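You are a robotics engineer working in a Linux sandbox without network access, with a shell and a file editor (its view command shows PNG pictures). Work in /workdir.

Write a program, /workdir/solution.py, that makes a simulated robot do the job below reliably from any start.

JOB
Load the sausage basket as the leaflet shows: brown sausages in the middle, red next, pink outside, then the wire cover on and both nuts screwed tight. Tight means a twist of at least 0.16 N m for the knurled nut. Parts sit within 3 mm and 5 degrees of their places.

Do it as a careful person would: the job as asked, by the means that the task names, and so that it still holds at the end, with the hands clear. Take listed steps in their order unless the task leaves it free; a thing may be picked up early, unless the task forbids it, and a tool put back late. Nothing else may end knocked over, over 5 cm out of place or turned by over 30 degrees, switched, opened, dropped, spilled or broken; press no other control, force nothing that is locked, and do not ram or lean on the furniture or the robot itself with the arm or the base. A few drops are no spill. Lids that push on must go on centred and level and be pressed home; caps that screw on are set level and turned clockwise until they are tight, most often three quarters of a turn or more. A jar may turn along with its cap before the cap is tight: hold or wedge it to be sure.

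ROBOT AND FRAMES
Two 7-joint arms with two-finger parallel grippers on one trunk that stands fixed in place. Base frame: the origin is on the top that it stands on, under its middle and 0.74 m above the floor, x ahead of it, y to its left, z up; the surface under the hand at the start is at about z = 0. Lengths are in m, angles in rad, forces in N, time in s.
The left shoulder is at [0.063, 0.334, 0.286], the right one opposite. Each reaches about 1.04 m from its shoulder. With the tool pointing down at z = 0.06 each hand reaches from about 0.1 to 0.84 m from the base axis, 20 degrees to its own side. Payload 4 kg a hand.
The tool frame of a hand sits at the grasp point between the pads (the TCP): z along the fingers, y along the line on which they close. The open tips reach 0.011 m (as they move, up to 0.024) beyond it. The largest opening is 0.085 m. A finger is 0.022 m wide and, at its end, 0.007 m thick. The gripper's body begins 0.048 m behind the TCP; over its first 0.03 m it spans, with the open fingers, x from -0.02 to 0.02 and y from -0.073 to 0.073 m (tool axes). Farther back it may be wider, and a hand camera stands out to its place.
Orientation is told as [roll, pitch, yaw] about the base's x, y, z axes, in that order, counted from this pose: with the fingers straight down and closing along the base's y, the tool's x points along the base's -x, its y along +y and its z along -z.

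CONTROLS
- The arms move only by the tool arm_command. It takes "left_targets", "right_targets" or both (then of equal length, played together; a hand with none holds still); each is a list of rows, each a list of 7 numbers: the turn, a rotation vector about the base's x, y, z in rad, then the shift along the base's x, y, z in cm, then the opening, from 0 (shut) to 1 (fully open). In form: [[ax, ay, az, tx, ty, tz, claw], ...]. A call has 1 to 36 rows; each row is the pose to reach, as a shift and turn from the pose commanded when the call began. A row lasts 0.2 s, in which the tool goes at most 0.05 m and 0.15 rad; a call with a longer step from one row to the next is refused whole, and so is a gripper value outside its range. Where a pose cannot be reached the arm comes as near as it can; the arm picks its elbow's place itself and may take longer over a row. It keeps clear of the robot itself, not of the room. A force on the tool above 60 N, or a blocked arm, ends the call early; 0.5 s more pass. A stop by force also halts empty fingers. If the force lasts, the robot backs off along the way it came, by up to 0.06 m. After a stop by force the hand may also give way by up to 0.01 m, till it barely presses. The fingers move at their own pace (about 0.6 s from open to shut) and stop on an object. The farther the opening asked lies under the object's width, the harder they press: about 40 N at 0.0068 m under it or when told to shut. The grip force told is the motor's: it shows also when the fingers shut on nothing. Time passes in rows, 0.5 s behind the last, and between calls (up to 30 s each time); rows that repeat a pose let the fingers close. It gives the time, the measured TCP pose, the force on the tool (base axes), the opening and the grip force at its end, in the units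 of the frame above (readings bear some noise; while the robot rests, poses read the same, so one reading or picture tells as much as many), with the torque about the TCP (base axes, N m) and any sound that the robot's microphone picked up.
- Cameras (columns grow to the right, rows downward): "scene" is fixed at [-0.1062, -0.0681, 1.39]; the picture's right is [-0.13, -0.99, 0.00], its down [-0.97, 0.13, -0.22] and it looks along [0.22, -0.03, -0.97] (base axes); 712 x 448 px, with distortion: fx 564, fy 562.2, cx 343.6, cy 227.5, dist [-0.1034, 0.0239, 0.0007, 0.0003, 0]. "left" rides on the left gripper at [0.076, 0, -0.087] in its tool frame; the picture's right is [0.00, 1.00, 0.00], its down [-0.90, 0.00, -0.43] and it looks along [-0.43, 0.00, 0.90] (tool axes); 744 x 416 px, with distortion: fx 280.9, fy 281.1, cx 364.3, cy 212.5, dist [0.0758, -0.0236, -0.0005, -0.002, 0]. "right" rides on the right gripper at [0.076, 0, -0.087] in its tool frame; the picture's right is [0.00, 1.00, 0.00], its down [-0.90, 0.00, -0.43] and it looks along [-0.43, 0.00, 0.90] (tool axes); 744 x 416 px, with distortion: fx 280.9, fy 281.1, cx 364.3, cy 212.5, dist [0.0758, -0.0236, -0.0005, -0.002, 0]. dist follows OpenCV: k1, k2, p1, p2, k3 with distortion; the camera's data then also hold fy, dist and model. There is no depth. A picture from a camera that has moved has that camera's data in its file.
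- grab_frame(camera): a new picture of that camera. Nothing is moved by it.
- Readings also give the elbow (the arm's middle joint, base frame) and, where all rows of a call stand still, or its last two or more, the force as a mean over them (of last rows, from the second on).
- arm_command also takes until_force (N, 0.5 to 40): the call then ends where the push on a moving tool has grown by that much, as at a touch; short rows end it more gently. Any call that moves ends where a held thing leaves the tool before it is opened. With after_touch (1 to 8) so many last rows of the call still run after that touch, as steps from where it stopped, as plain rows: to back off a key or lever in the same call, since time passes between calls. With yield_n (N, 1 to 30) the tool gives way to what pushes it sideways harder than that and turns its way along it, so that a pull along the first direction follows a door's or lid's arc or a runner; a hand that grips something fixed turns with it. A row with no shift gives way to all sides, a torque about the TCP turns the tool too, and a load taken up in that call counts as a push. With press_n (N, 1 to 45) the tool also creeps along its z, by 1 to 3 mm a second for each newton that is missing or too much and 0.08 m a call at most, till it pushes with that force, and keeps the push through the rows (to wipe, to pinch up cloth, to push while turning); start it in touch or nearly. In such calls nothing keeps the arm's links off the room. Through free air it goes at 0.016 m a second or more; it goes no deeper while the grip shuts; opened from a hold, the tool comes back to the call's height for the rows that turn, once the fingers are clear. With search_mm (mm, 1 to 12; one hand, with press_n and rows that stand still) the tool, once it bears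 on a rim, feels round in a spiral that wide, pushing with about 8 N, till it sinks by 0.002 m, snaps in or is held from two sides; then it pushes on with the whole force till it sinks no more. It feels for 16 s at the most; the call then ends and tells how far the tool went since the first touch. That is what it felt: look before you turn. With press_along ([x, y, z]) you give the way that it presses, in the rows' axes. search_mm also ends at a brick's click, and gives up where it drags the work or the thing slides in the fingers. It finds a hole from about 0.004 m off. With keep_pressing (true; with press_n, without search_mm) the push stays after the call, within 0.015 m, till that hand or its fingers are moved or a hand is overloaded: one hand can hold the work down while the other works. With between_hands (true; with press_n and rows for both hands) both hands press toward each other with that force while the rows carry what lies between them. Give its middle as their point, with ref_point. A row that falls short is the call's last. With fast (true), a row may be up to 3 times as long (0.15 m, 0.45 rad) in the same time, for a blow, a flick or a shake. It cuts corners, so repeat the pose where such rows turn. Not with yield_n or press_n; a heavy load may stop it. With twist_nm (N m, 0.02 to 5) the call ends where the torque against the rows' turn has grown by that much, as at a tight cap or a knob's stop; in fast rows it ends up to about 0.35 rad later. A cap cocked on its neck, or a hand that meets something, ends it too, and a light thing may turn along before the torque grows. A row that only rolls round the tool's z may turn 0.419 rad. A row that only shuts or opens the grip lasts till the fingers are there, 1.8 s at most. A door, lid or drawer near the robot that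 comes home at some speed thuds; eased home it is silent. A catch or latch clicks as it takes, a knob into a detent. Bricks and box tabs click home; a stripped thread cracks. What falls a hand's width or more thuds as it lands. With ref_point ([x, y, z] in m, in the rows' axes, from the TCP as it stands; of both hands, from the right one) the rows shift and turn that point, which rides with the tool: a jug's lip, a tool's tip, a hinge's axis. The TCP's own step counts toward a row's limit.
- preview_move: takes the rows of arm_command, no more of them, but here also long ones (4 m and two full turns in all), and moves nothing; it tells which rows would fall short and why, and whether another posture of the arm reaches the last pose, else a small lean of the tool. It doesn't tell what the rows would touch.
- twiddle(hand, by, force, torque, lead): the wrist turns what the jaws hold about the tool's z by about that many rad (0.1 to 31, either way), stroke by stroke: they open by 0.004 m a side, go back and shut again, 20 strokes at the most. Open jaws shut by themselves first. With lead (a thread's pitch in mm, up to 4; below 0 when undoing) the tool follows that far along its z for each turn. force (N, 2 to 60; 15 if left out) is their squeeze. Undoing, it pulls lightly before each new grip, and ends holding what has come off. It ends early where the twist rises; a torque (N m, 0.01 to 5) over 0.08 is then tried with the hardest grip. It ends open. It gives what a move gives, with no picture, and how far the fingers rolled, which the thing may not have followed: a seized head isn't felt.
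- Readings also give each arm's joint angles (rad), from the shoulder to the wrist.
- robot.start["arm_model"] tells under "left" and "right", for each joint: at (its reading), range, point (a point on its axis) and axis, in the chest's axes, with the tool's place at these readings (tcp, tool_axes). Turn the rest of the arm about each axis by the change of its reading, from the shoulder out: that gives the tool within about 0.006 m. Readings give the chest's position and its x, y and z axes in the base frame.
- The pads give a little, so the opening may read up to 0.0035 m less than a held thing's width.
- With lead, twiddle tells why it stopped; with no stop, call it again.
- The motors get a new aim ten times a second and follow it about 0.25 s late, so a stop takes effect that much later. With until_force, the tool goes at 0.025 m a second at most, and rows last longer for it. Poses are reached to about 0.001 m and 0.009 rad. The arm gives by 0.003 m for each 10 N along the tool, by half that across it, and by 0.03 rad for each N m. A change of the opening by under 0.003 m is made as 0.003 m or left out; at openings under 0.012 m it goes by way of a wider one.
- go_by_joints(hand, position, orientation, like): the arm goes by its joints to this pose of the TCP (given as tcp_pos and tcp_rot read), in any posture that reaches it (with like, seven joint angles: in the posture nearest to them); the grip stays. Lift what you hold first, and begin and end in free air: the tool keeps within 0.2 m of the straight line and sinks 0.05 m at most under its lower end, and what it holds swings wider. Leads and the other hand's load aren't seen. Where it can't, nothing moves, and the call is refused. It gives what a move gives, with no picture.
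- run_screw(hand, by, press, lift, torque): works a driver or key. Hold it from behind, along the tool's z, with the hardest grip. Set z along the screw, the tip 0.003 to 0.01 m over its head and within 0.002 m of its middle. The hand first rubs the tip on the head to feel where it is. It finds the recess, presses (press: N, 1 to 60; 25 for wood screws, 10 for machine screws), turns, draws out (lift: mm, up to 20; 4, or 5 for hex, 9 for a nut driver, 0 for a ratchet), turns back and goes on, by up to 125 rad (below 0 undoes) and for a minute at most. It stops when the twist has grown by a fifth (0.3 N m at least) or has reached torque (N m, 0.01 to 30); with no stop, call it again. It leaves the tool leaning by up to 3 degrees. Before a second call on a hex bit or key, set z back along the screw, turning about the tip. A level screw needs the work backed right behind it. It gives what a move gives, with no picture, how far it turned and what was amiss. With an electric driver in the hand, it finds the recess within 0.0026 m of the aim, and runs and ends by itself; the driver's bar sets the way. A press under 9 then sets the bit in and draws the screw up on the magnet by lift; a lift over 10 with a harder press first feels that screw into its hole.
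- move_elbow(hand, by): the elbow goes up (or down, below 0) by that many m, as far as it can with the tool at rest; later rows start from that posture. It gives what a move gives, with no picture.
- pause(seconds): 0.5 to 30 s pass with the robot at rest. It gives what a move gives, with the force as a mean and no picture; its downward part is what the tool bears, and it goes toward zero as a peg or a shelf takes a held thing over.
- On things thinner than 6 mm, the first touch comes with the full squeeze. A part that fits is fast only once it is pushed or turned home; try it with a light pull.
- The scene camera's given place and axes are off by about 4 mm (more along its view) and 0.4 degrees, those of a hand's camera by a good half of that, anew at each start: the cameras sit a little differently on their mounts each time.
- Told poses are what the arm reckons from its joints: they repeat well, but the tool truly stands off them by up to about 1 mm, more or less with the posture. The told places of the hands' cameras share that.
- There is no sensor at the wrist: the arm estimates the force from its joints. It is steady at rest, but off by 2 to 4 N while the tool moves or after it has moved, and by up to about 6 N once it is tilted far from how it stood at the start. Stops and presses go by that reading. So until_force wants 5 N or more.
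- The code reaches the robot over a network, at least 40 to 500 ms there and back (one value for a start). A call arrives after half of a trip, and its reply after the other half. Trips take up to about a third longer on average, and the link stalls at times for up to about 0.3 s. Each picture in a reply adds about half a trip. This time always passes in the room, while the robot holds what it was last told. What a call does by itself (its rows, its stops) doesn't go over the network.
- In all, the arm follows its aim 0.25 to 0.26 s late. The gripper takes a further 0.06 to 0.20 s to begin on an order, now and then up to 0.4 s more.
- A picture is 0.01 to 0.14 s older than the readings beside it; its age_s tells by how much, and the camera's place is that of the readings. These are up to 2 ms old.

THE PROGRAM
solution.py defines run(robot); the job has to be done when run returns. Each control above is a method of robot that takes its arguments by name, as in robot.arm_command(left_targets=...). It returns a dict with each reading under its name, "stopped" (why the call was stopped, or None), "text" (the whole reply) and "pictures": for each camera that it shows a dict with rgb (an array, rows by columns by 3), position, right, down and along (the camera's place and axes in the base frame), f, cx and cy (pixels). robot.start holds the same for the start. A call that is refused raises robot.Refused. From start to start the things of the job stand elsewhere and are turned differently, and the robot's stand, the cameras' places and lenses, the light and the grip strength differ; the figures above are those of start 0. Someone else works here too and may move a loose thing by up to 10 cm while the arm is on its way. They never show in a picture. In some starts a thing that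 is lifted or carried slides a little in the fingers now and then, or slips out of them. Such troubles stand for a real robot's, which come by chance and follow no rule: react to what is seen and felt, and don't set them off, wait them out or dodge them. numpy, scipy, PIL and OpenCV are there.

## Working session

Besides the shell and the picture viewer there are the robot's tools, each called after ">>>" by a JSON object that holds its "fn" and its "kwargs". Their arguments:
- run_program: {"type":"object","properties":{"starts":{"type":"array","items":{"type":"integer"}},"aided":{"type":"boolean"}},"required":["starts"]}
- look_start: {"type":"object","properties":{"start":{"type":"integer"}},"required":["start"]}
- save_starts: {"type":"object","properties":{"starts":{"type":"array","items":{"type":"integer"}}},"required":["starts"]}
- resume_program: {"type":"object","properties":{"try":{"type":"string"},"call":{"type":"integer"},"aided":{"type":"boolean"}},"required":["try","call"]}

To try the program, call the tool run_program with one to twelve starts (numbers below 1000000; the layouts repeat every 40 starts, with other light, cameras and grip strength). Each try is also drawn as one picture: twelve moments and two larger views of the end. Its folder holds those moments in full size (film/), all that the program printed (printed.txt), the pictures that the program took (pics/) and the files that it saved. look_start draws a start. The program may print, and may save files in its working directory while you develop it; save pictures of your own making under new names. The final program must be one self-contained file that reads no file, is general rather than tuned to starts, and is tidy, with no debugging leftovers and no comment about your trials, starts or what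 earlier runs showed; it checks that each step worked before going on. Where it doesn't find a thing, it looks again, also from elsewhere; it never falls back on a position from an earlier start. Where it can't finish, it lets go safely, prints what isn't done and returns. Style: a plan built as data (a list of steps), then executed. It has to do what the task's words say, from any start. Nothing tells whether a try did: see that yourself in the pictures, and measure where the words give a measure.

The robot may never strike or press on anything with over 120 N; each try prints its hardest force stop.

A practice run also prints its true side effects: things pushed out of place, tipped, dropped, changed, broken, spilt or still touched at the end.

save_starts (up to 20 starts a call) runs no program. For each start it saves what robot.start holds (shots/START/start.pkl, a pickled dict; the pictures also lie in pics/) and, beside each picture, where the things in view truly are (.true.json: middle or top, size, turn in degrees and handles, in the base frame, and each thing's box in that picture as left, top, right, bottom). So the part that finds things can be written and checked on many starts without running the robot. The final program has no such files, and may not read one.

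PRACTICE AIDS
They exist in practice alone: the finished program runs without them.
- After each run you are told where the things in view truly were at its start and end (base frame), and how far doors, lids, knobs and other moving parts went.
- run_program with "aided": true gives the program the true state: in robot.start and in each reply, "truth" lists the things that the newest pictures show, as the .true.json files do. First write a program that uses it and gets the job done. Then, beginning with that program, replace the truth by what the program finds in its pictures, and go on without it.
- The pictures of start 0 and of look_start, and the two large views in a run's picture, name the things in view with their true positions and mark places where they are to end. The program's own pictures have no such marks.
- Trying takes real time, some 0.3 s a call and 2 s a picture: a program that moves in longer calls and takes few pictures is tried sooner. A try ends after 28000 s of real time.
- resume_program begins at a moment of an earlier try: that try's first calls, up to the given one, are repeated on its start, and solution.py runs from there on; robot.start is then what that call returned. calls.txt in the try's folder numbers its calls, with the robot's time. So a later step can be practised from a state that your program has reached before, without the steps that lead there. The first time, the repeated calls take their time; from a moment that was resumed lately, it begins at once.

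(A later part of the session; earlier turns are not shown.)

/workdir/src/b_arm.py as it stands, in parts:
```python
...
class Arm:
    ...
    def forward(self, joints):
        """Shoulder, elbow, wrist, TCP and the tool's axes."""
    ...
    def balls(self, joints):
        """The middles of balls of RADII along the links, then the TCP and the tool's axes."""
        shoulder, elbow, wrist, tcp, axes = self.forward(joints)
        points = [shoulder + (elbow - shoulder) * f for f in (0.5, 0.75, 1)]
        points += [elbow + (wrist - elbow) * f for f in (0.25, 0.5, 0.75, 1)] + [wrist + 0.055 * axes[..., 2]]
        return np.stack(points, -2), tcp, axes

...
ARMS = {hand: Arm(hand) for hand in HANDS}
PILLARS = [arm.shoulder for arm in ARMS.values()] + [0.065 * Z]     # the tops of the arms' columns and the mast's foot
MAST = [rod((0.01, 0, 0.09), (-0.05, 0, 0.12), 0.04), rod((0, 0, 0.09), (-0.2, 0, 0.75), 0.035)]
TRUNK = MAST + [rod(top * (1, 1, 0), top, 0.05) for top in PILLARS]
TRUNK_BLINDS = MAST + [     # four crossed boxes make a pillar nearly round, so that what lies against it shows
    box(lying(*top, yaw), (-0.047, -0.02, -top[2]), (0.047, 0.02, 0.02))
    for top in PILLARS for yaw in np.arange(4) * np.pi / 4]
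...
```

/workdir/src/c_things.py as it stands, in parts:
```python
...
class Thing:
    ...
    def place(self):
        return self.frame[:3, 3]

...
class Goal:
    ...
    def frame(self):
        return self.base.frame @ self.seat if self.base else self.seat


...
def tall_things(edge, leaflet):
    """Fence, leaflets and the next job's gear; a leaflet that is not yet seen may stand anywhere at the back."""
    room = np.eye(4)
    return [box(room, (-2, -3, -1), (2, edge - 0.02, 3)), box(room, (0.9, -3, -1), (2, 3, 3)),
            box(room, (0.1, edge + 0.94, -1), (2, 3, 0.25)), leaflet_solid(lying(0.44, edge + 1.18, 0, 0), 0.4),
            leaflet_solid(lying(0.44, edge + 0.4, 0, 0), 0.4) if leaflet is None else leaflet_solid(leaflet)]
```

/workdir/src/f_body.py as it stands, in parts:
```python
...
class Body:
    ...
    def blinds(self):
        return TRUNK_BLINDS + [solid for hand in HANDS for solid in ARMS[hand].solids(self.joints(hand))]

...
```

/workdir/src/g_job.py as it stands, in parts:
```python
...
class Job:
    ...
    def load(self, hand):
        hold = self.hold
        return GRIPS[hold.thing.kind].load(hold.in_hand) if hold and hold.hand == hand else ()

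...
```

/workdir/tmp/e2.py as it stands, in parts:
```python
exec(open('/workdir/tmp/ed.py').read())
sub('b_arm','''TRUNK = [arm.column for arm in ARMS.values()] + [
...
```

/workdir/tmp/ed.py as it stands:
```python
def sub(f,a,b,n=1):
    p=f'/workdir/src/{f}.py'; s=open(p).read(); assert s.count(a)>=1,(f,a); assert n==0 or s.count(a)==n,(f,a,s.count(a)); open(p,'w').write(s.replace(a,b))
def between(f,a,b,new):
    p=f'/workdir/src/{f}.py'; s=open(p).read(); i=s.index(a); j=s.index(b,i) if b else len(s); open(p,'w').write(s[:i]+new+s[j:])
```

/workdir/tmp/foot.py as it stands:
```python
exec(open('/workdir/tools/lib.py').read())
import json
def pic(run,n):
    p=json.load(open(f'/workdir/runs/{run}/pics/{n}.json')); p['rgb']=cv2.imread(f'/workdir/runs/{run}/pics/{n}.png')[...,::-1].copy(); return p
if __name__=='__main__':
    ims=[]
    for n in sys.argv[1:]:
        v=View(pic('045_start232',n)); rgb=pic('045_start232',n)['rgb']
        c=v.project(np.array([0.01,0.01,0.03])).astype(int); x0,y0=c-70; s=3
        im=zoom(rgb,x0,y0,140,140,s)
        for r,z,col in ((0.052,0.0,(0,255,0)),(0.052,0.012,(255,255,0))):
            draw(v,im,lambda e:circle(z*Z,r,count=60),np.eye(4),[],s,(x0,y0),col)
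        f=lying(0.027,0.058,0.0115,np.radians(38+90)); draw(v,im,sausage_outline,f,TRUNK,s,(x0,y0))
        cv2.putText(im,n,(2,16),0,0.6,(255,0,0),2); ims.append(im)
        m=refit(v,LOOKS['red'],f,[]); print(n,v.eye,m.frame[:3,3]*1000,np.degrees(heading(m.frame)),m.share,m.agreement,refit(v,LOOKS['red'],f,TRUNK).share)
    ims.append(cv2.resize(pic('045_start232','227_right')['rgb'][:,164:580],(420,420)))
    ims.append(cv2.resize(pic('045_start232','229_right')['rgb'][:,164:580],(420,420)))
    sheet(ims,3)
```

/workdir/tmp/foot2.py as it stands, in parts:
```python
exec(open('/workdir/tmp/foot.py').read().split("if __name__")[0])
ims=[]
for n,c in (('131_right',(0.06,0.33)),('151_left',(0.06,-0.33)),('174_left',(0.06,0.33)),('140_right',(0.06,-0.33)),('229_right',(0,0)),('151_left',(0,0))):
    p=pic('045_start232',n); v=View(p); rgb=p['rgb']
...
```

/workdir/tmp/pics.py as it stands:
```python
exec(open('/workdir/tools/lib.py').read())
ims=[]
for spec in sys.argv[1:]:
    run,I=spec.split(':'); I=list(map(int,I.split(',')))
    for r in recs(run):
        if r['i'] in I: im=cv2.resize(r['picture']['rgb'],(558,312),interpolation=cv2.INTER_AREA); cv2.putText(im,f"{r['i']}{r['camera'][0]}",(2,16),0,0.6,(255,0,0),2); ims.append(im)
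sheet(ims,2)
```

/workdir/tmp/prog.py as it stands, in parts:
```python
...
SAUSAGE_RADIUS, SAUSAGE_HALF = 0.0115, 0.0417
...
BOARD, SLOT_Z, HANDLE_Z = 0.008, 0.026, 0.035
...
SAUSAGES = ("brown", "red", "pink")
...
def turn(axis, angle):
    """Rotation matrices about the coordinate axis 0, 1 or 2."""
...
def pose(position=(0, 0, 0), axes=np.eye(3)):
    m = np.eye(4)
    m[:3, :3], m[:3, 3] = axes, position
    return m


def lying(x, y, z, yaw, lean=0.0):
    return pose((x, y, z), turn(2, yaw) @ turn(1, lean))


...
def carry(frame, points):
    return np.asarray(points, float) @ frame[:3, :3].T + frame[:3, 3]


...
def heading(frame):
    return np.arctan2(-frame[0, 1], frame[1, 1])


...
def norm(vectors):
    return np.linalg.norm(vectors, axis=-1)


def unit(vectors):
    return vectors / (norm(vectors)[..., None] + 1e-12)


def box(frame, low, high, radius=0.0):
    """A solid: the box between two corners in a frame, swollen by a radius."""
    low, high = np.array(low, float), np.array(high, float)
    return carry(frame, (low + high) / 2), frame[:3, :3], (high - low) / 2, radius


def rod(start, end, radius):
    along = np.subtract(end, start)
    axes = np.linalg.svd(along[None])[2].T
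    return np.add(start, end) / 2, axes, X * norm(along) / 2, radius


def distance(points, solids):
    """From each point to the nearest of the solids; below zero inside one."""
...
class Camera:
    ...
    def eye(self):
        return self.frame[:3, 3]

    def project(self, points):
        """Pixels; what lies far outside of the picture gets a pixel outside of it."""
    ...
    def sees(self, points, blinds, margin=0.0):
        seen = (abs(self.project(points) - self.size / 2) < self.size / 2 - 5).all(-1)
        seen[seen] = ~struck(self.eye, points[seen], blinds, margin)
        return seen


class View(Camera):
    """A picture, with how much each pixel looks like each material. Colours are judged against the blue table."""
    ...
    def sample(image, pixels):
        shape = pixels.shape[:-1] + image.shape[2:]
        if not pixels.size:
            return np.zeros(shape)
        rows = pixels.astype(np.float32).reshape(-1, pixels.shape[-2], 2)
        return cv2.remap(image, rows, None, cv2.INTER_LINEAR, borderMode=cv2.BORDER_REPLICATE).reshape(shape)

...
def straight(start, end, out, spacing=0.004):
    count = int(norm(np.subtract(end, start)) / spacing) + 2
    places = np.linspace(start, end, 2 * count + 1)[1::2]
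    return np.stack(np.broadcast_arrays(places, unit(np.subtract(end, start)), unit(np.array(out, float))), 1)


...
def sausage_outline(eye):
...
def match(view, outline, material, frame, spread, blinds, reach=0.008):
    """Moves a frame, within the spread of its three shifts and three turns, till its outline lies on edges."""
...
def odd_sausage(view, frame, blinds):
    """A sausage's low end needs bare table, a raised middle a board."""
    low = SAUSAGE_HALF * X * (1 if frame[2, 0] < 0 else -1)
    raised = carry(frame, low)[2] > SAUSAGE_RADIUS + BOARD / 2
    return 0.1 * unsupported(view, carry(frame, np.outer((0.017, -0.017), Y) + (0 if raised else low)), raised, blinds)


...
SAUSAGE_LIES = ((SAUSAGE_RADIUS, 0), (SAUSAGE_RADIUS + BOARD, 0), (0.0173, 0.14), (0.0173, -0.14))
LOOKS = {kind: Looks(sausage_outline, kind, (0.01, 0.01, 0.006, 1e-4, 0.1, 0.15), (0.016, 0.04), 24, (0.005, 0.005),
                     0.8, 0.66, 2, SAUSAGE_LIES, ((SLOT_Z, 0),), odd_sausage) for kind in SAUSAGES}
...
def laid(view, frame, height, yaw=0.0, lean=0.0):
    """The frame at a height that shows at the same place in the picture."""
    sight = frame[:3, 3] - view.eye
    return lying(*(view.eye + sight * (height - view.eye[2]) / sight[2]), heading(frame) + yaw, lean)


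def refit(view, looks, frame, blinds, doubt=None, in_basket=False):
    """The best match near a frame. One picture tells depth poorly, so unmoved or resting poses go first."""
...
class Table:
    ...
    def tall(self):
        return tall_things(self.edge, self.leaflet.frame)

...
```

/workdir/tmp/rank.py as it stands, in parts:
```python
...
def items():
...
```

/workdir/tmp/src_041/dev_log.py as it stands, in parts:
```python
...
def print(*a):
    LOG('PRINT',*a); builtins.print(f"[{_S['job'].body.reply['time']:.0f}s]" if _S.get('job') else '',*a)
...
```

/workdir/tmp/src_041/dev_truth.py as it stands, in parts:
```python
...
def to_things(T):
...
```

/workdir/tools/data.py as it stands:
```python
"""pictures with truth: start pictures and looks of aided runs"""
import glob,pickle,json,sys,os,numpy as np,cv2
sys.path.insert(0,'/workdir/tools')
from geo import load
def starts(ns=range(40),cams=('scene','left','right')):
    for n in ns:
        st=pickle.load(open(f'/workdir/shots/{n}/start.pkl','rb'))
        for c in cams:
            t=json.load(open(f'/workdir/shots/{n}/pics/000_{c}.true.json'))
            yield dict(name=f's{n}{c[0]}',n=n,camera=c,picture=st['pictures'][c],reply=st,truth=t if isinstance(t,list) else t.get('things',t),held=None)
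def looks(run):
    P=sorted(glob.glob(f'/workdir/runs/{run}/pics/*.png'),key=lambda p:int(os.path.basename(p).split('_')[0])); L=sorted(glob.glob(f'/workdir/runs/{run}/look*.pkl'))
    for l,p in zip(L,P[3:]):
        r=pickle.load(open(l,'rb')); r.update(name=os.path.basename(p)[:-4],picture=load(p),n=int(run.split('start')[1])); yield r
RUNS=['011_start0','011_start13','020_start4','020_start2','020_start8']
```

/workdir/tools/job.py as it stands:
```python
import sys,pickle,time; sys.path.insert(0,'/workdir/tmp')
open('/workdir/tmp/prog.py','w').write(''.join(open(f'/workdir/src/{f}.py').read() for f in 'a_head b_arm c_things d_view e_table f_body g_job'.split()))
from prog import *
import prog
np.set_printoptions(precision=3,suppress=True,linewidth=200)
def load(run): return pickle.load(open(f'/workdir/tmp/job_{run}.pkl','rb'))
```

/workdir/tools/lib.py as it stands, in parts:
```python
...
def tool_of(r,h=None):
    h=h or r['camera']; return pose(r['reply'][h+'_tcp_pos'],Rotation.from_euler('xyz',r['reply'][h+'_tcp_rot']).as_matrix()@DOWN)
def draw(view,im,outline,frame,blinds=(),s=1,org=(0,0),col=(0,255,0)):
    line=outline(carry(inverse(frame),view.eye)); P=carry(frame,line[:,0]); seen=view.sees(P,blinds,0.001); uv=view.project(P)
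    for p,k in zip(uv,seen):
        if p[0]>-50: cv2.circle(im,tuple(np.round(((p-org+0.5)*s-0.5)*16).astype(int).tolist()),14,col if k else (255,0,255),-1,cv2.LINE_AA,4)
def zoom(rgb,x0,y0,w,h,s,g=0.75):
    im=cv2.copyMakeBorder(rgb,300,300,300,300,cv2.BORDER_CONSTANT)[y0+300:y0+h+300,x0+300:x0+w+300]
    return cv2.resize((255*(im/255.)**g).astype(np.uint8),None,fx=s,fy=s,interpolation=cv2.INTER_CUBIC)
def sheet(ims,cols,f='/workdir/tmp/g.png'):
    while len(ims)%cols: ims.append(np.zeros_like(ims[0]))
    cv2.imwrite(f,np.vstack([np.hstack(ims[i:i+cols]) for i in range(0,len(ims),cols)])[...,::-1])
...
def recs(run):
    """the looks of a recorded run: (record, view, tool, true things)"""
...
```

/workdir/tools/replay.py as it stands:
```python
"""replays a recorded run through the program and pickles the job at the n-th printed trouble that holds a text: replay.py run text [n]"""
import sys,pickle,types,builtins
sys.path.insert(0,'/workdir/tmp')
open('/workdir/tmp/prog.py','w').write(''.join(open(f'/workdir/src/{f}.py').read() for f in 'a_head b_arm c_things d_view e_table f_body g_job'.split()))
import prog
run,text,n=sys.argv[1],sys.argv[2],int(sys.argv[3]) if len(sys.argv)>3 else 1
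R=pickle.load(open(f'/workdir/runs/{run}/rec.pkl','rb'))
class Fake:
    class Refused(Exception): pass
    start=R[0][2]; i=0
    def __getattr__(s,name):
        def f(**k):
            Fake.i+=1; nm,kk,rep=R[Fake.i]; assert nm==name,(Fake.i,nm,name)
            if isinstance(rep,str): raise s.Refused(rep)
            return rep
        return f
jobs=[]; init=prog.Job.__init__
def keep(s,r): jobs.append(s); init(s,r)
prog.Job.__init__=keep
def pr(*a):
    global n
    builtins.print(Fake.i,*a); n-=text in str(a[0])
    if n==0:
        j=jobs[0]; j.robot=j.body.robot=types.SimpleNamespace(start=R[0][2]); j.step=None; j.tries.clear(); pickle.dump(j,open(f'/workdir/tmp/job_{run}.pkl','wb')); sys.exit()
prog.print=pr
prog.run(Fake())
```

```bash
cd /workdir && export OMP_NUM_THREADS=1 && python3 tmp/pics.py 046_start232:93,95,113,114,117,128 && cat > tmp/post.py <<'E'
exec(open('/workdir/tools/lib.py').read())
for run in sys.argv[1:]:
    R=pickle.load(open(f'{run}/rec.pkl','rb')); last=R[0][2]
    for i,(n,k,r) in enumerate(R):
        if n=='go_by_joints':
            h=k['hand']; a=ARMS[h]; like=np.array(k['like']); was=np.array(last[h+'_joint angles'])
            if isinstance(r,str): print(run,i,h,'REFUSED',r[:60],'\n was ',was,'\n like',like,np.array(k['position']))
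            else:
                got=np.array(r[h+'_joint angles']); d=norm(a.balls(got)[0]-a.balls(like)[0]).max()
                if d>0.03 and not r['stopped']: print(run,i,h,round(d,3),'t',r['time'],'\n was ',was,'\n like',like,np.array(k['position']),'\n got ',got,np.array(r[h+'_tcp_pos']),'elbow',a.forward(like)[1],r[h+'_elbow'])
        if n!='grab_frame' and not isinstance(r,str): last=r
E
python3 tmp/post.py runs/046_start232 runs/040_start* runs/039_start* 2>&1 | head -70
```

```text
runs/046_start232 15 right 0.226 t 366.8 
 was  [-1.41 -0.92 -0.36  1.89 -0.56  1.41 -0.19] 
 like [-1.77 -1.44  0.15  1.87 -0.02  1.8  -0.43] [ 0.06 -0.29  0.44] 
 got  [-2.29 -1.24  0.64  1.88 -0.17  1.88  0.33] [ 0.06 -0.29  0.44] elbow [0.14 0.08 0.34] [0.318, -0.0278, 0.424]
runs/046_start232 120 right 0.032 t 892.2 
 was  [ 0.66  0.76 -1.07  1.98  0.09  1.3  -2.38] 
 like [ 0.54  0.73 -1.88  2.12  0.09  1.24 -2.41] [-0.09 -0.2   0.28] 
 got  [ 0.5   0.66 -1.84  2.12  0.03  1.24 -2.31] [-0.09 -0.2   0.29] elbow [ 0.3  -0.2   0.61] [0.2889, -0.22, 0.622]
runs/046_start232 161 right REFUSED it found no way there; nothing moved 
 was  [-1.48 -0.83 -0.35  1.72 -0.57  1.76  0.11] 
 like [-2.07 -1.22  0.34  1.75 -0.38  1.92 -0.02] [ 0.13 -0.31  0.5 ]
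runs/046_start232 175 right 0.105 t 1245.5 
 was  [-0.42 -0.24 -0.48  1.13 -0.12  1.43  2.15] 
 like [-1.25 -0.62 -0.73  0.87  0.01  1.83  2.81] [ 0.3  -0.28  0.72] 
 got  [-0.98 -0.41 -1.15  0.87  0.53  1.91  2.47] [ 0.3  -0.28  0.72] elbow [-0.02 -0.09  0.62] [-0.044, -0.1911, 0.6689]
```

View /workdir/tmp/g.png

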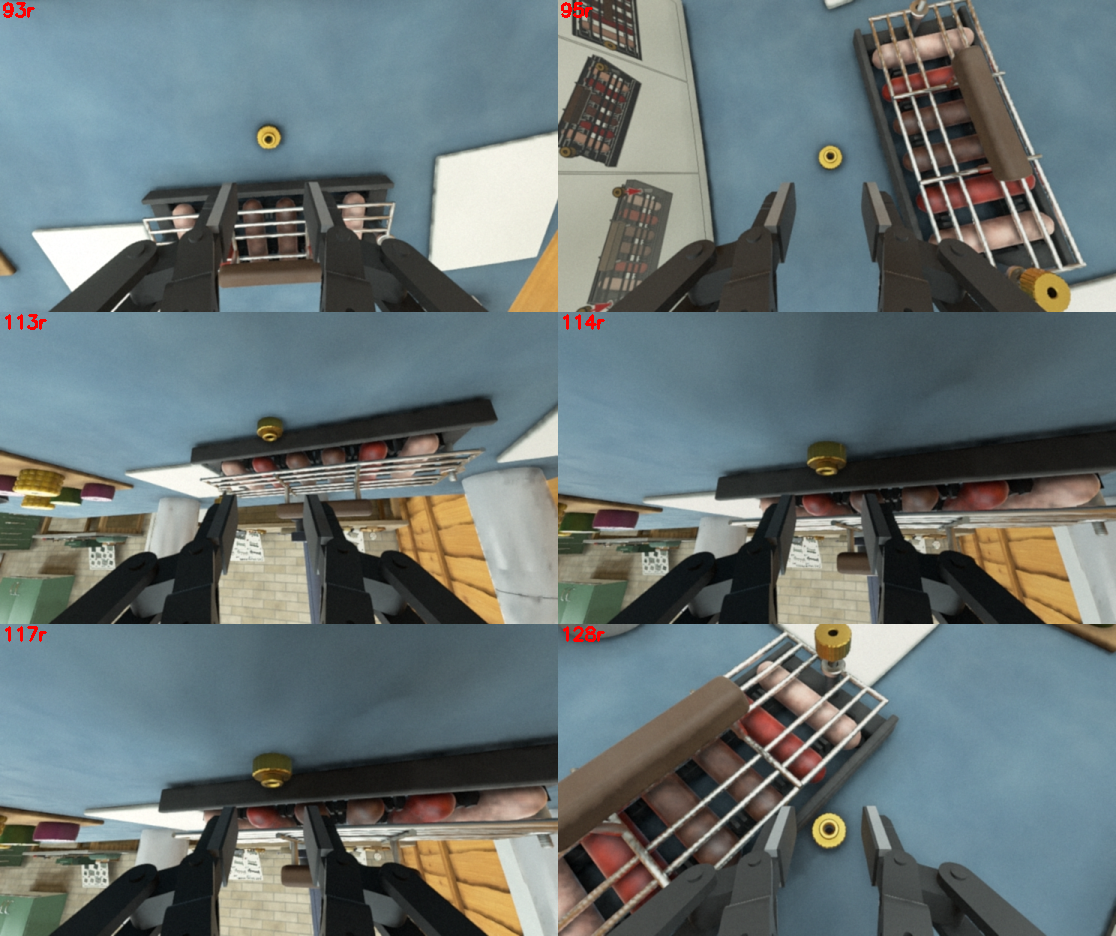

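```bash
cd /workdir && export OMP_NUM_THREADS=1 && cat > tmp/nutfind.py <<'E'
exec(open('/workdir/tools/lib.py').read())
run='046_start232'; tall=tall_things(-0.405,None)
ims=[]
for r in recs(run):
    if r['i']>50: break
    v=r['view'](); out=[]
    for p in ((0.49,0.196,0.008),(0.131,-0.09,0.008)):
        f=lying(*p,0); s=v.sees(np.array([p]),r['bl'])[0] and norm(v.eye-p)<0.62
        if s:
            m=refit(v,LOOKS['nut'],f,r['bl']); out.append(f"d{norm(v.eye-p):.2f} s{m.share:.2f} a{m.agreement:.2f} e{m.doubt*1000:.1f}")
        else: out.append('-')
    print(r['i'],r['camera'][0],v.eye.round(2),out)
E
python3 tmp/nutfind.py | cut -c1-120; grep -n "look9[1-9]\|look12[1-3]\|look129\|look13[01]" runs/046_start232/log.txt | cut -c1-140
```

```text
1 r [ 0.28 -0.11  0.39] ['d0.53 s1.00 a0.90 e2.7', '-']
2 r [ 0.23 -0.17  0.39] ['-', 'd0.40 s1.00 a0.86 e1.7']
3 l [0.16 0.26 0.31] ['d0.46 s1.00 a0.94 e2.7', '-']
4 r [-0.14 -0.31  0.39] ['-', 'd0.52 s1.00 a0.90 e2.6']
5 r [ 0.38 -0.09  0.32] ['-', 'd0.39 s1.00 a0.90 e2.1']
6 r [ 0.27 -0.02  0.32] ['d0.44 s1.00 a0.91 e2.2', '-']
7 r [0.25 0.07 0.39] ['d0.47 s1.00 a0.90 e2.3', 'd0.43 s1.00 a0.91 e1.9']
8 r [ 0.06 -0.08  0.39] ['-', 'd0.39 s1.00 a0.92 e1.6']
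9 l [ 0.28 -0.36  0.31] ['-', 'd0.43 s0.72 a0.91 e2.3']
10 r [0.15 0.2  0.31] ['d0.45 s1.00 a0.91 e2.7', '-']
11 r [0.37 0.12 0.39] ['-', '-']
12 r [ 0.47 -0.21  0.23] ['-', 'd0.43 s1.00 a0.92 e3.2']
13 r [-0.    0.17  0.2 ] ['-', 'd0.35 s0.36 a0.94 e2.7']
14 r [-0.    0.16  0.13] ['-', 'd0.31 s0.00 a0.00 e1000.0']
15 r [0.29 0.03 0.39] ['-', 'd0.43 s1.00 a0.89 e1.9']
16 r [ 0.25 -0.16  0.39] ['-', '-']
18 r [ 0.19 -0.05  0.32] ['-', 'd0.32 s0.84 a0.86 e1.4']
19 r [0.13 0.1  0.39] ['-', '-']
20 r [ 0.42 -0.12  0.39] ['d0.50 s1.00 a0.90 e2.6', 'd0.48 s1.00 a0.90 e2.5']
21 l [0.4  0.42 0.31] ['d0.39 s0.96 a0.87 e2.0', '-']
22 r [-0.06 -0.23  0.31] ['-', '-']
23 r [0.14 0.09 0.39] ['-', '-']
24 r [ 0.45 -0.08  0.23] ['d0.36 s0.81 a0.92 e2.4', '-']
25 r [0.03 0.17 0.2 ] ['-', 'd0.34 s0.46 a0.91 e2.6']
26 r [0.05 0.15 0.14] ['-', '-']
27 r [ 0.33 -0.21  0.39] ['-', 'd0.45 s1.00 a0.89 e2.1']
28 r [ 0.3  -0.1   0.32] ['-', 'd0.35 s1.00 a0.89 e1.7']
29 r [0.15 0.13 0.39] ['-', '-']
30 l [ 0.13 -0.15  0.31] ['-', 'd0.31 s0.70 a0.94 e1.3']
31 r [ 0.37 -0.09  0.31] ['-', 'd0.39 s1.00 a0.88 e2.1']
32 r [0.28 0.18 0.39] ['-', '-']
33 r [0.45 0.23 0.23] ['-', '-']
34 r [0.09 0.13 0.21] ['-', '-']
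35 r [0.07 0.14 0.14] ['-', '-']
36 r [ 0.34 -0.13  0.39] ['d0.53 s1.00 a0.87 e2.8', 'd0.44 s0.86 a0.90 e2.0']
37 r [0.27 0.04 0.39] ['d0.47 s1.00 a0.91 e2.2', 'd0.43 s1.00 a0.90 e1.9']
38 r [ 0.27 -0.02  0.32] ['-', '-']
39 r [ 0.18 -0.01  0.39] ['d0.54 s0.28 a0.89 e2.9', 'd0.39 s1.00 a0.90 e1.7']
40 l [ 0.15 -0.18  0.31] ['-', '-']
41 r [0.2  0.27 0.31] ['d0.43 s1.00 a0.92 e2.4', '-']
42 r [ 0.38 -0.11  0.23] ['-', '-']
43 r [0.09 0.05 0.23] ['-', 'd0.27 s1.00 a0.90 e1.3']
44 r [0.07 0.03 0.16] ['-', 'd0.20 s0.81 a0.87 e1.1']
45 r [ 0.35 -0.09  0.39] ['d0.50 s1.00 a0.88 e2.5', '-']
46 r [0.22 0.06 0.39] ['d0.48 s1.00 a0.89 e2.4', 'd0.42 s1.00 a0.88 e1.9']
47 r [ 0.24 -0.01  0.32] ['d0.45 s1.00 a0.89 e2.4', '-']
48 r [0.12 0.16 0.18] ['-', 'd0.31 s0.45 a0.89 e2.5']
49 r [0.11 0.14 0.13] ['-', '-']
50 r [ 0.09 -0.03  0.39] ['-', 'd0.39 s1.00 a0.93 e1.6']
196:  look91 l t1704 z0.29 miss[] ba
197:  look92 l t1709 z0.21 miss[] ba
200:  look93 r t1732 z0.13 miss[] ba nu
202:  look94 r t1735 z0.23 miss[] ba
205:  look95 r t1751 z0.11 miss[] ba nu
207:  look96 r t1762 z0.24 miss[] ba
210:  look97 r t1787 z0.12 miss[] ba nu
212:  look98 r t1790 z0.21 miss[] ba
215:  look99 r t1812 z0.09 miss[] ba
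276:  look121 r t2071 z0.22 miss[] ba(0.8,0.7,-0.6,0.2°)
278:  look122 l t2092 z0.12 miss[] ba(-0.4,0.4,0.3,0.3°) nu(-0.9,0.7,0.2)
280:  look123 l t2096 z0.21 miss[] ba(-1.0,1.3,0.4,0.2°)
298:  look129 r t2178 z0.22 miss[] ba(-0.1,0.8,-1.6,0.4°)
300:  look130 l t2199 z0.13 miss[] ba(-1.3,0.5,0.1,0.4°) nu(-0.8,0.7,0.1)
302:  look131 l t2203 z0.22 miss[] ba(-1.4,0.8,0.7,0.4°)
```

```bash
cd /workdir && export OMP_NUM_THREADS=1 && timeout 550 python3 tools/replay.py 046_start232 "not found: nut" 1 && cat > tmp/q.py <<'E'
exec(open('/workdir/tools/job.py').read())
j=load('046_start232'); T=j.table
print(T.edge, None if T.leaflet.frame is None else (T.leaflet.frame[:3,3],np.degrees(heading(T.leaflet.frame)),T.leaflet.doubt))
for t in T.things: print(t.kind,t.place,t.doubt)
p=np.array([[0.49,0.196,0.008]])
print([distance(p,[s]) for s in T.tall()])
E
python3 tmp/q.py; grep -n "look[0-9] \|look4[6-9]" runs/046_start232/log.txt | cut -c1-120
```

```text
15 the arm came to another posture
17 no clear way for the arm
17 not found: nut
-0.43000000000001637 None
basket [ 0.268 -0.062  0.   ] 0.00270226695649231
red [0.011 0.063 0.011] 0.003165535936446047
pink [ 0.176 -0.306  0.019] 0.0022848661235370074
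nut [ 0.132 -0.093  0.008] 0.003823441014620454
cover [0.411 0.003 0.001] 0.0017265666315685023
brown [ 0.268 -0.041  0.025] 0.0015646113008270393
brown [ 0.266 -0.083  0.025] 0.0024057502682829656
red [ 0.267 -0.119  0.026] 0.003986140367238379
pink [0.255 0.172 0.017] 0.0015743934693706893
[array([0.646]), array([0.41]), array([0.314]), array([0.154]), array([-0.039])]
1:  look0 l t253 z0.53 miss['basket', 'cover', 'brown', 'red', 'pink', 'nut']
2:  look0 r t253 z0.28 miss['cover', 'brown', 'red', 'pink', 'nut'] ba(0.0,1.1,0.5,0.2°)
3:  look1 r t280 z0.30 miss['nut'] ba(1.1,1.4,0.8,0.3°) co(0.8,1.8,0.5,-0.6°)
4:  look2 r t301 z0.28 miss['nut'] ba(1.6,1.2,0.8,0.4°)
5:  look3 l t329 z0.22 miss['nut'] ba(-0.5,2.0,-0.0,0.3°)
7:  look4 r t371 z0.32 miss['nut'] ba(0.8,-2.7,0.1,0.1°)
11:  look5 r t404 z0.25 miss['nut'] ba(0.5,1.9,0.1,0.2°)
14:  look6 r t420 z0.23 miss['pink', 'nut'] ba(0.5,1.6,0.2,0.2°) co(0.5,1.4,0.6,-0.6°)
17:  look7 r t442 z0.28 miss['nut'] ba(0.2,1.2,0.4,0.2°) co(0.4,0.8,0.5,-0.5°)
18:  look8 r t465 z0.29 miss['nut'] ba(0.8,1.2,0.5,0.1°)
19:  look9 l t493 z0.20 miss['nut']
83:  look46 r t1290 z0.29 miss[] ba(0.1,1.5,0.3,0.2°) co(0.1,1.1,0.7,-0.5°)
84:  look47 r t1295 z0.23 miss[] ba(0.2,1.8,-0.1,0.2°) co(-0.1,1.6,0.7,-0.6°)
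87:  look48 r t1310 z0.13 miss[] ba(0.2,1.8,-0.1,0.2°) re(1.6,4.5,5.5,-2.5°)
88:  look49 r t1312 z0.06 miss[] re(2.6,4.2,5.3,-2.9°)
```

```bash
cd /workdir && export OMP_NUM_THREADS=1 && cat > tmp/lie.py <<'E'
exec(open('/workdir/tools/lib.py').read())
run='046_start232'; ims=[]
for r in recs(run):
    if r['i'] not in (13,14,25,26,34,35,48,49,55,56): continue
    v=r['view'](); t=[t for t in to_things(r['truth'])[0] if t.kind=='red' and t.place[0]<0.15][0]
    bl=[b for b in r['bl'] if not any(b is x for x in TRUNK)]+TRUNK_BLINDS; out=[]
    for z,lean in SAUSAGE_LIES:
        f=laid(v,t.frame,z,0,lean); tip=turn(1,lean); slack=0.0005+0.003*norm(f[:3,3]-v.eye)
        m=match(v,lambda e:sausage_outline(e@tip)@tip.T,'red',f@pose(axes=tip.T),np.minimum(LOOKS['red'].spread,(1,1,slack,0.005,0.005+0.04*(lean!=0),1)),bl,0.003)
        g=m.frame@pose(axes=tip); out.append(f"a{m.agreement:.2f} o{odd_sausage(v,g,bl):.2f} z{g[2,3]*1000:.0f}")
    print(r['i'],t.place*1000,'tilt',t.tilt,f's{m.share:.2f}',out)
    if r['i'] in (14,26,35,49,56,13):
        im=r['picture']['rgb'].copy(); draw(v,im,sausage_outline,t.frame,bl); im=im[:330,150:570].copy(); cv2.putText(im,str(r['i']),(2,16),0,0.6,(255,0,0),2); ims.append(im)
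sheet(ims,3)
E
python3 tmp/lie.py
```

```text
13 [10. 61. 12.] tilt 30 s0.96 ['a0.90 o0.00 z11', 'a0.66 o0.05 z18', 'a0.47 o0.05 z17', 'a0.92 o0.00 z17']
14 [10. 61. 12.] tilt 30 s1.00 ['a0.84 o0.00 z11', 'a0.47 o0.05 z19', 'a0.43 o0.05 z17', 'a0.88 o0.00 z17']
25 [28. 56. 12.] tilt 30 s1.00 ['a0.86 o0.05 z11', 'a0.60 o0.05 z18', 'a0.46 o0.05 z17', 'a0.91 o0.00 z17']
26 [28. 56. 12.] tilt 30 s1.00 ['a0.82 o0.05 z11', 'a0.46 o0.05 z19', 'a0.45 o0.05 z17', 'a0.85 o0.00 z17']
34 [46. 52. 12.] tilt 49 s1.00 ['a0.89 o0.05 z11', 'a0.59 o0.05 z18', 'a0.63 o0.04 z16', 'a0.92 o0.05 z17']
35 [46. 52. 12.] tilt 49 s1.00 ['a0.88 o0.05 z11', 'a0.50 o0.05 z19', 'a0.51 o0.05 z17', 'a0.89 o0.05 z17']
48 [54. 38. 12.] tilt 0 s0.97 ['a0.83 o0.00 z11', 'a0.55 o0.05 z19', 'a0.46 o0.03 z17', 'a0.87 o0.00 z17']
49 [54. 38. 12.] tilt 0 s1.00 ['a0.79 o0.00 z11', 'a0.48 o0.05 z19', 'a0.46 o0.05 z17', 'a0.85 o0.00 z17']
55 [64. 36. 12.] tilt 0 s0.96 ['a0.77 o0.00 z11', 'a0.52 o0.09 z18', 'a0.75 o0.00 z17', 'a0.58 o0.00 z16']
56 [64. 36. 12.] tilt 0 s0.96 ['a0.62 o0.00 z11', 'a0.36 o0.10 z19', 'a0.60 o0.00 z17', 'a0.30 o0.00 z17']
```

View /workdir/tmp/g.png

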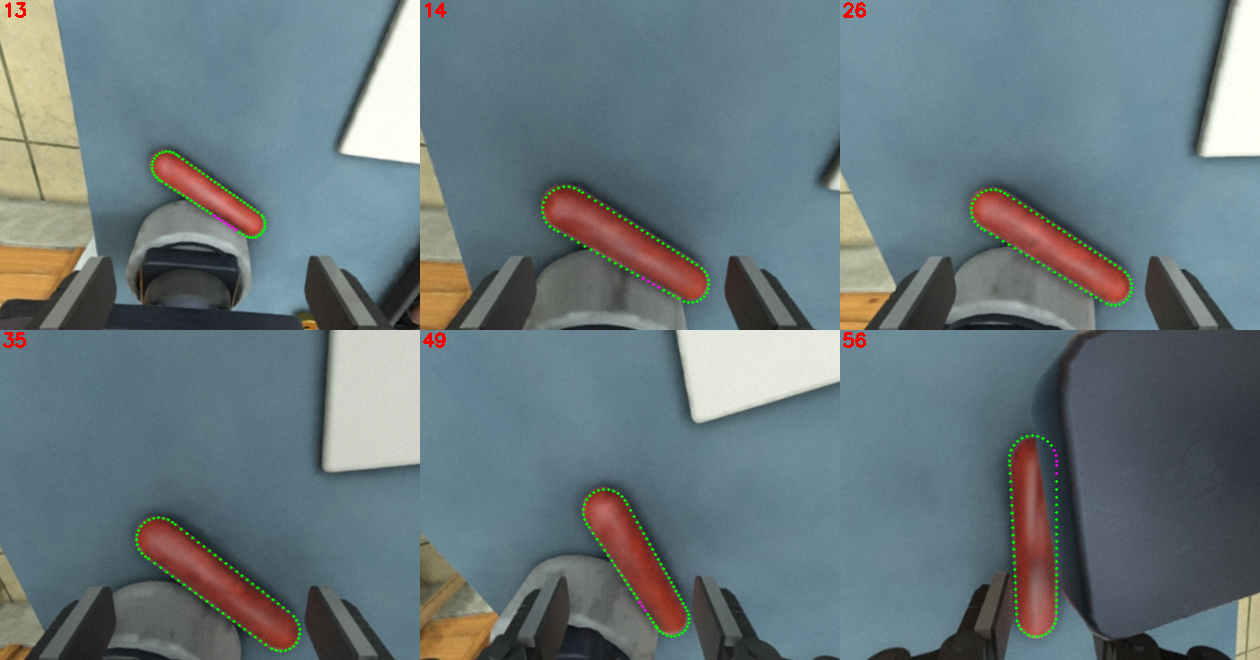

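```bash
cd /workdir && export OMP_NUM_THREADS=1 && cat > tmp/plate.py <<'E'
exec(open('/workdir/tmp/foot.py').read().split("if __name__")[0])
from scipy.optimize import least_squares
V={n:View(pic('045_start232',n)) for n in ('140_right','142_right','227_right','151_left')}
def px(n,x,y):
    c=V[n].project(np.array([0.01,0.01,0.03])).astype(int)-70; return c+(np.array([x,y])+0.5)/3-0.5
obs={'+y':[('140_right',px('140_right',254,236)),('142_right',px('142_right',240,256)),('227_right',np.array([164+(686-420)*416/420,(742-420)*416/420]))],
     '-y':[('140_right',px('140_right',110,284)),('142_right',px('142_right',192,392)),('227_right',np.array([164+(678-420)*416/420,(830-420)*416/420]))]}
for k,o in obs.items():
    s=least_squares(lambda p:np.concatenate([V[n].project(p)-q for n,q in o]),[0.03,0,0.1]); print(k,s.x*1000,s.fun)
ims=[]
def edges(b):
    c,a,h,r=b; h=h+r; P=[]
    for i in range(3):
        for s1,s2 in itertools.product((1,-1),repeat=2):
            p=np.zeros((2,3)); p[:,i]=(-h[i],h[i]); p[:,(i+1)%3]=s1*h[(i+1)%3]; p[:,(i+2)%3]=s2*h[(i+2)%3]; P.append(straight(*(c+p@a.T),Z))
    return np.vstack(P)
B=eval(sys.argv[1]) if len(sys.argv)>1 else MAST[0]
for n in V:
    v=V[n]; q=v.project(np.r_[-0.01,0,0.09]).astype(int); w=280; x0,y0=q-w//2
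    im=zoom(pic('045_start232',n)['rgb'],x0,y0,w,w,2); draw(v,im,lambda e:edges(B),np.eye(4),[],2,(x0,y0)); ims.append(im)
sheet(ims,2)
E
python3 tmp/plate.py
```

```text
+y [67.46 29.44 98.16] [ 3.67  0.72  6.97 -2.19 -5.35  4.42]
-y [ 74.48 -21.18 113.11] [ 2.49 -0.71  1.88  2.13 -1.96  0.8 ]
```

```bash
cd /workdir && export OMP_NUM_THREADS=1 && python3 tmp/plate.py "box(np.eye(4),(-0.1,-0.026,0.095),(0.068,0.026,0.108))" >/dev/null
```

```text
(no output)
```

View /workdir/tmp/g.png

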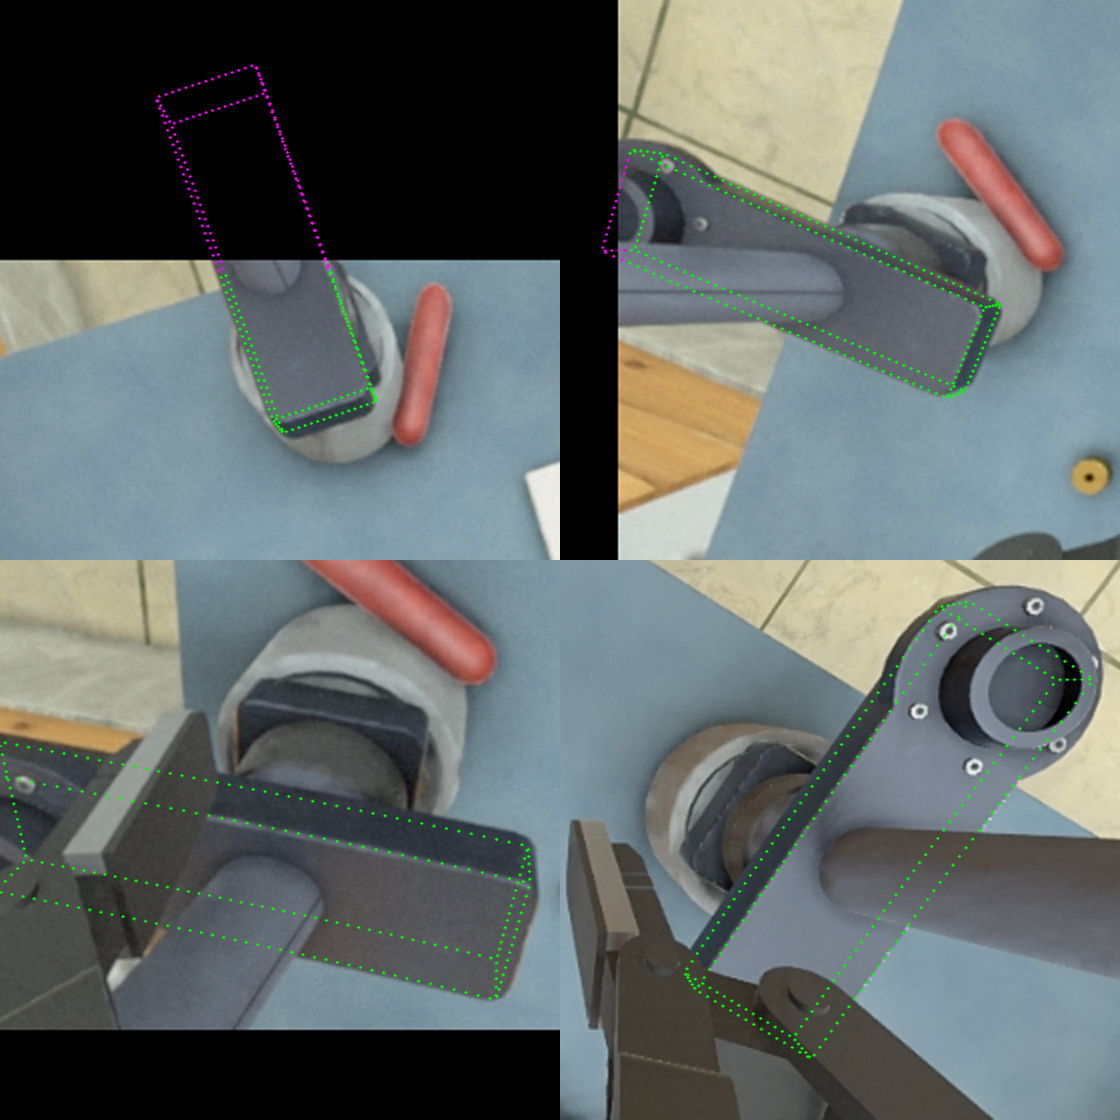

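```bash
cd /workdir && export OMP_NUM_THREADS=1 && cat > tmp/e3.py <<'E'
exec(open('/workdir/tmp/ed.py').read())
sub('b_arm','''MAST = [rod((0.01, 0, 0.09), (-0.05, 0, 0.12), 0.04), rod((0, 0, 0.09), (-0.2, 0, 0.75), 0.035)]
''','''MAST = [box(np.eye(4), (-0.1, -0.024, 0.098), (0.066, 0.024, 0.108), 0.004),
        rod((-0.005, 0, 0.09), (-0.08, 0, 0.11), 0.035), rod((0, 0, 0.09), (-0.2, 0, 0.75), 0.035)]
''')
E
python3 tmp/e3.py; ls runs/*/rec.pkl | cut -d/ -f2 | cut -d_ -f1 | uniq -c | tr '\n' ' '; cat > tmp/odd.py <<'E'
exec(open('/workdir/tools/lib.py').read())
import glob
rows=[]
for f in sys.argv[2:]:
    run=f.split('/')[1]
    for r in recs(run):
        T=to_things(r['truth'])[0]; B=[t for t in T if t.kind=='basket']; v=None; tool=tool_of(r)
        for t in T:
            if t.kind not in SAUSAGES or t.place[2]>0.0215: continue
            eye=np.array(r['picture']['position'])
            if norm(eye-t.place)>0.28 or unit(eye-t.place)[2]<0.6: continue
            v=v or r['view']()
            bl=[b for b in r['bl'] if not any(b is x for x in TRUNK)]+TRUNK_BLINDS+[s for u in T if u is not t for s in u.blinds()]
            opts=[]
            for z,lean in SAUSAGE_LIES:
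                g=laid(v,t.frame,z,0,lean); tip=turn(1,lean); slack=0.0005+0.003*norm(g[:3,3]-v.eye)
                for reach in (0.008,0.003):
                    m=match(v,lambda e:sausage_outline(e@tip)@tip.T,t.kind,g@pose(axes=tip.T),np.minimum(LOOKS['red'].spread,(1,1,slack if reach<.005 else 1e-4,0.005,0.005+0.04*(lean!=0)*(reach<.005),1)),bl,reach); g=m.frame@pose(axes=tip)
                    if not m.share: break
                sg=1 if g[2,0]>=0 else -1
                sp=carry(g,[[(sg*x,y,0) for y in (0.017,-0.017)] for x in (-SAUSAGE_HALF,0,0.02,0.03,SAUSAGE_HALF)])*(1,1,0)+BOARD/2*Z
                opts.append((m.agreement,m.share,g[2,3],abs(g[2,0]),v.sample(v.materials['table'],v.project(sp)),v.sees(sp,bl)))
            if opts[0][1]>0.7: rows.append((run,r['i'],t.kind,t.place,opts))
pickle.dump(rows,open(sys.argv[1],'wb')); print(len(rows))
E
(timeout 560 python3 tmp/odd.py tmp/odd_a.pkl runs/039*/rec.pkl runs/046*/rec.pkl runs/037*/rec.pkl & timeout 560 python3 tmp/odd.py tmp/odd_b.pkl runs/040*/rec.pkl runs/038*/rec.pkl; wait) 2>&1 | tail -5
```

```text
      1 025       3 026       3 027       6 028       2 029       3 030       6 031       1 032       1 033       1 034      10 035      10 036      12 037      12 039      12 040       1 042       1 043       1 044       1 046     for r in recs(run):
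             ~~~~^^^^^
  File "<string>", line 52, in recs
FileNotFoundError: [Errno 2] No such file or directory: '/workdir/runs/038*/rec.pkl'
481
```

```bash
cd /workdir && export OMP_NUM_THREADS=1 && (timeout 560 python3 tmp/odd.py tmp/odd_b.pkl runs/040*/rec.pkl runs/036*/rec.pkl & timeout 560 python3 tmp/odd.py tmp/odd_c.pkl runs/035*/rec.pkl runs/031*/rec.pkl runs/028*/rec.pkl; wait) 2>&1 | tail -3; cat > tmp/odd2.py <<'E'
import pickle,numpy as np,collections,os
rows=[r for f in 'abc' if os.path.exists(f'/workdir/tmp/odd_{f}.pkl') for r in pickle.load(open(f'/workdir/tmp/odd_{f}.pkl','rb'))]
def un(blue,seen,board):
    b=blue[seen]; return np.mean(b if board else 1-b) if len(b)>1 else 0
def old(o):
    a,s,z,t,blue,seen=o; raised=z-t*0.0417>0.0155; i=1 if raised else 0
    return 0.1*un(blue[i],seen[i],raised)
def new(k,w,flat=False,one=False):
    def f(o):
        a,s,z,t,blue,seen=o
        if t>0.07:
            b=blue[k][seen[k]]
            return old(o)+w*((b.min() if one else b.mean()) if len(b)>(0 if one else 1) else 0)
        if flat and z<0.0155: return 0.1*max(un(blue[0],seen[0],False),un(blue[4],seen[4],False))
        return old(o)
    return f
def cls(z): return 'flat' if z<0.0135 else 'tilt' if z<0.0187 else 'board'
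print(collections.Counter(cls(r[3][2]) for r in rows))
for name,f in [('old',old)]+[(f'k{k} w{w} flat{fl} one{one}',new(k,w,fl,one)) for k in (3,4) for w in (0.05,0.1) for fl in (0,1) for one in (0,1)]:
    bad=collections.Counter(); margin=collections.Counter()
    for run,i,kind,p,opts in rows:
        m=np.array([o[0]-f(o)-0.2*o[3] for o in opts]); e=np.array([abs(o[2]-p[2]) for o in opts])
        if e[m.argmax()]>0.003: bad[cls(p[2])]+=1
        elif (e>0.003).any() and m.max()-m[e>0.003].max()<0.03: margin[cls(p[2])]+=1
    print(name,dict(bad),'near',dict(margin))
E
python3 tmp/odd2.py
```

```text
413
457
Counter({'board': 851, 'flat': 374, 'tilt': 126})
old {'board': 7, 'flat': 51, 'tilt': 13} near {'board': 18, 'flat': 92, 'tilt': 6}
k3 w0.05 flat0 one0 {'board': 7, 'flat': 17, 'tilt': 17} near {'board': 17, 'flat': 27, 'tilt': 5}
k3 w0.05 flat0 one1 {'board': 7, 'flat': 21, 'tilt': 15} near {'board': 17, 'flat': 40, 'tilt': 5}
k3 w0.05 flat1 one0 {'flat': 25, 'tilt': 7, 'board': 4} near {'flat': 28, 'board': 12, 'tilt': 5}
k3 w0.05 flat1 one1 {'flat': 31, 'tilt': 3, 'board': 4} near {'flat': 38, 'board': 12, 'tilt': 7}
k3 w0.1 flat0 one0 {'board': 7, 'tilt': 19, 'flat': 12} near {'board': 18, 'flat': 13, 'tilt': 6}
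k3 w0.1 flat0 one1 {'board': 7, 'tilt': 15, 'flat': 18} near {'board': 17, 'flat': 30, 'tilt': 6}
k3 w0.1 flat1 one0 {'tilt': 12, 'flat': 16, 'board': 4} near {'flat': 19, 'board': 12, 'tilt': 3}
k3 w0.1 flat1 one1 {'tilt': 7, 'flat': 26, 'board': 4} near {'flat': 29, 'board': 12, 'tilt': 4}
k4 w0.05 flat0 one0 {'board': 7, 'flat': 19, 'tilt': 15} near {'board': 17, 'flat': 29, 'tilt': 6}
k4 w0.05 flat0 one1 {'board': 7, 'flat': 20, 'tilt': 13} near {'board': 17, 'flat': 38, 'tilt': 6}
k4 w0.05 flat1 one0 {'flat': 27, 'tilt': 4, 'board': 4} near {'flat': 31, 'board': 12, 'tilt': 3}
k4 w0.05 flat1 one1 {'flat': 29, 'tilt': 1, 'board': 4} near {'flat': 36, 'board': 12, 'tilt': 4}
k4 w0.1 flat0 one0 {'board': 7, 'tilt': 17, 'flat': 14} near {'board': 18, 'flat': 16, 'tilt': 6}
k4 w0.1 flat0 one1 {'board': 7, 'tilt': 13, 'flat': 16} near {'board': 17, 'flat': 29, 'tilt': 6}
k4 w0.1 flat1 one0 {'tilt': 5, 'flat': 19, 'board': 4} near {'flat': 21, 'board': 12, 'tilt': 4}
k4 w0.1 flat1 one1 {'tilt': 1, 'flat': 25, 'board': 4} near {'flat': 26, 'board': 12, 'tilt': 4}
```

```bash
cd /workdir && export OMP_NUM_THREADS=1 && python3 - <<'E'
src=open('/workdir/tmp/odd2.py').read()
head,tail=src.split("for name,f in [('old',old)]")
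tail=tail.split(':\n',1)[1]
mid='''
def gen(w,agg):
    def f(o):
        a,s,z,t,blue,seen=o; lo,hi=z-t*0.0417>0.0155,z+t*0.0417>0.0155
        if lo: return w*un(blue[1],seen[1],True)
        return w*agg([un(blue[0],seen[0],lo),un(blue[4],seen[4],hi)])
    return f
for name,f in [(f'{w} {g.__name__}',gen(w,g)) for w in (0.1,0.15,0.2) for g in (max,sum,np.mean)]:
'''
exec(head+mid+tail)
E
```

```text
Counter({'board': 851, 'flat': 374, 'tilt': 126})
0.1 max {'tilt': 5, 'flat': 18, 'board': 4} near {'flat': 24, 'board': 10, 'tilt': 5}
0.1 sum {'tilt': 5, 'flat': 19, 'board': 2} near {'flat': 23, 'board': 7, 'tilt': 5}
0.1 mean {'flat': 20, 'tilt': 7, 'board': 4} near {'flat': 35, 'board': 19, 'tilt': 9}
0.15 max {'board': 5, 'tilt': 4, 'flat': 18} near {'flat': 24, 'tilt': 4, 'board': 8}
0.15 sum {'board': 4, 'tilt': 4, 'flat': 19} near {'flat': 23, 'tilt': 4, 'board': 7}
0.15 mean {'board': 8, 'tilt': 4, 'flat': 17} near {'flat': 29, 'board': 11, 'tilt': 8}
0.2 max {'board': 7, 'tilt': 4, 'flat': 18} near {'flat': 24, 'tilt': 3, 'board': 4}
0.2 sum {'board': 7, 'tilt': 4, 'flat': 19} near {'flat': 23, 'tilt': 3, 'board': 3}
0.2 mean {'board': 11, 'tilt': 4, 'flat': 16} near {'flat': 25, 'board': 8, 'tilt': 4}
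```

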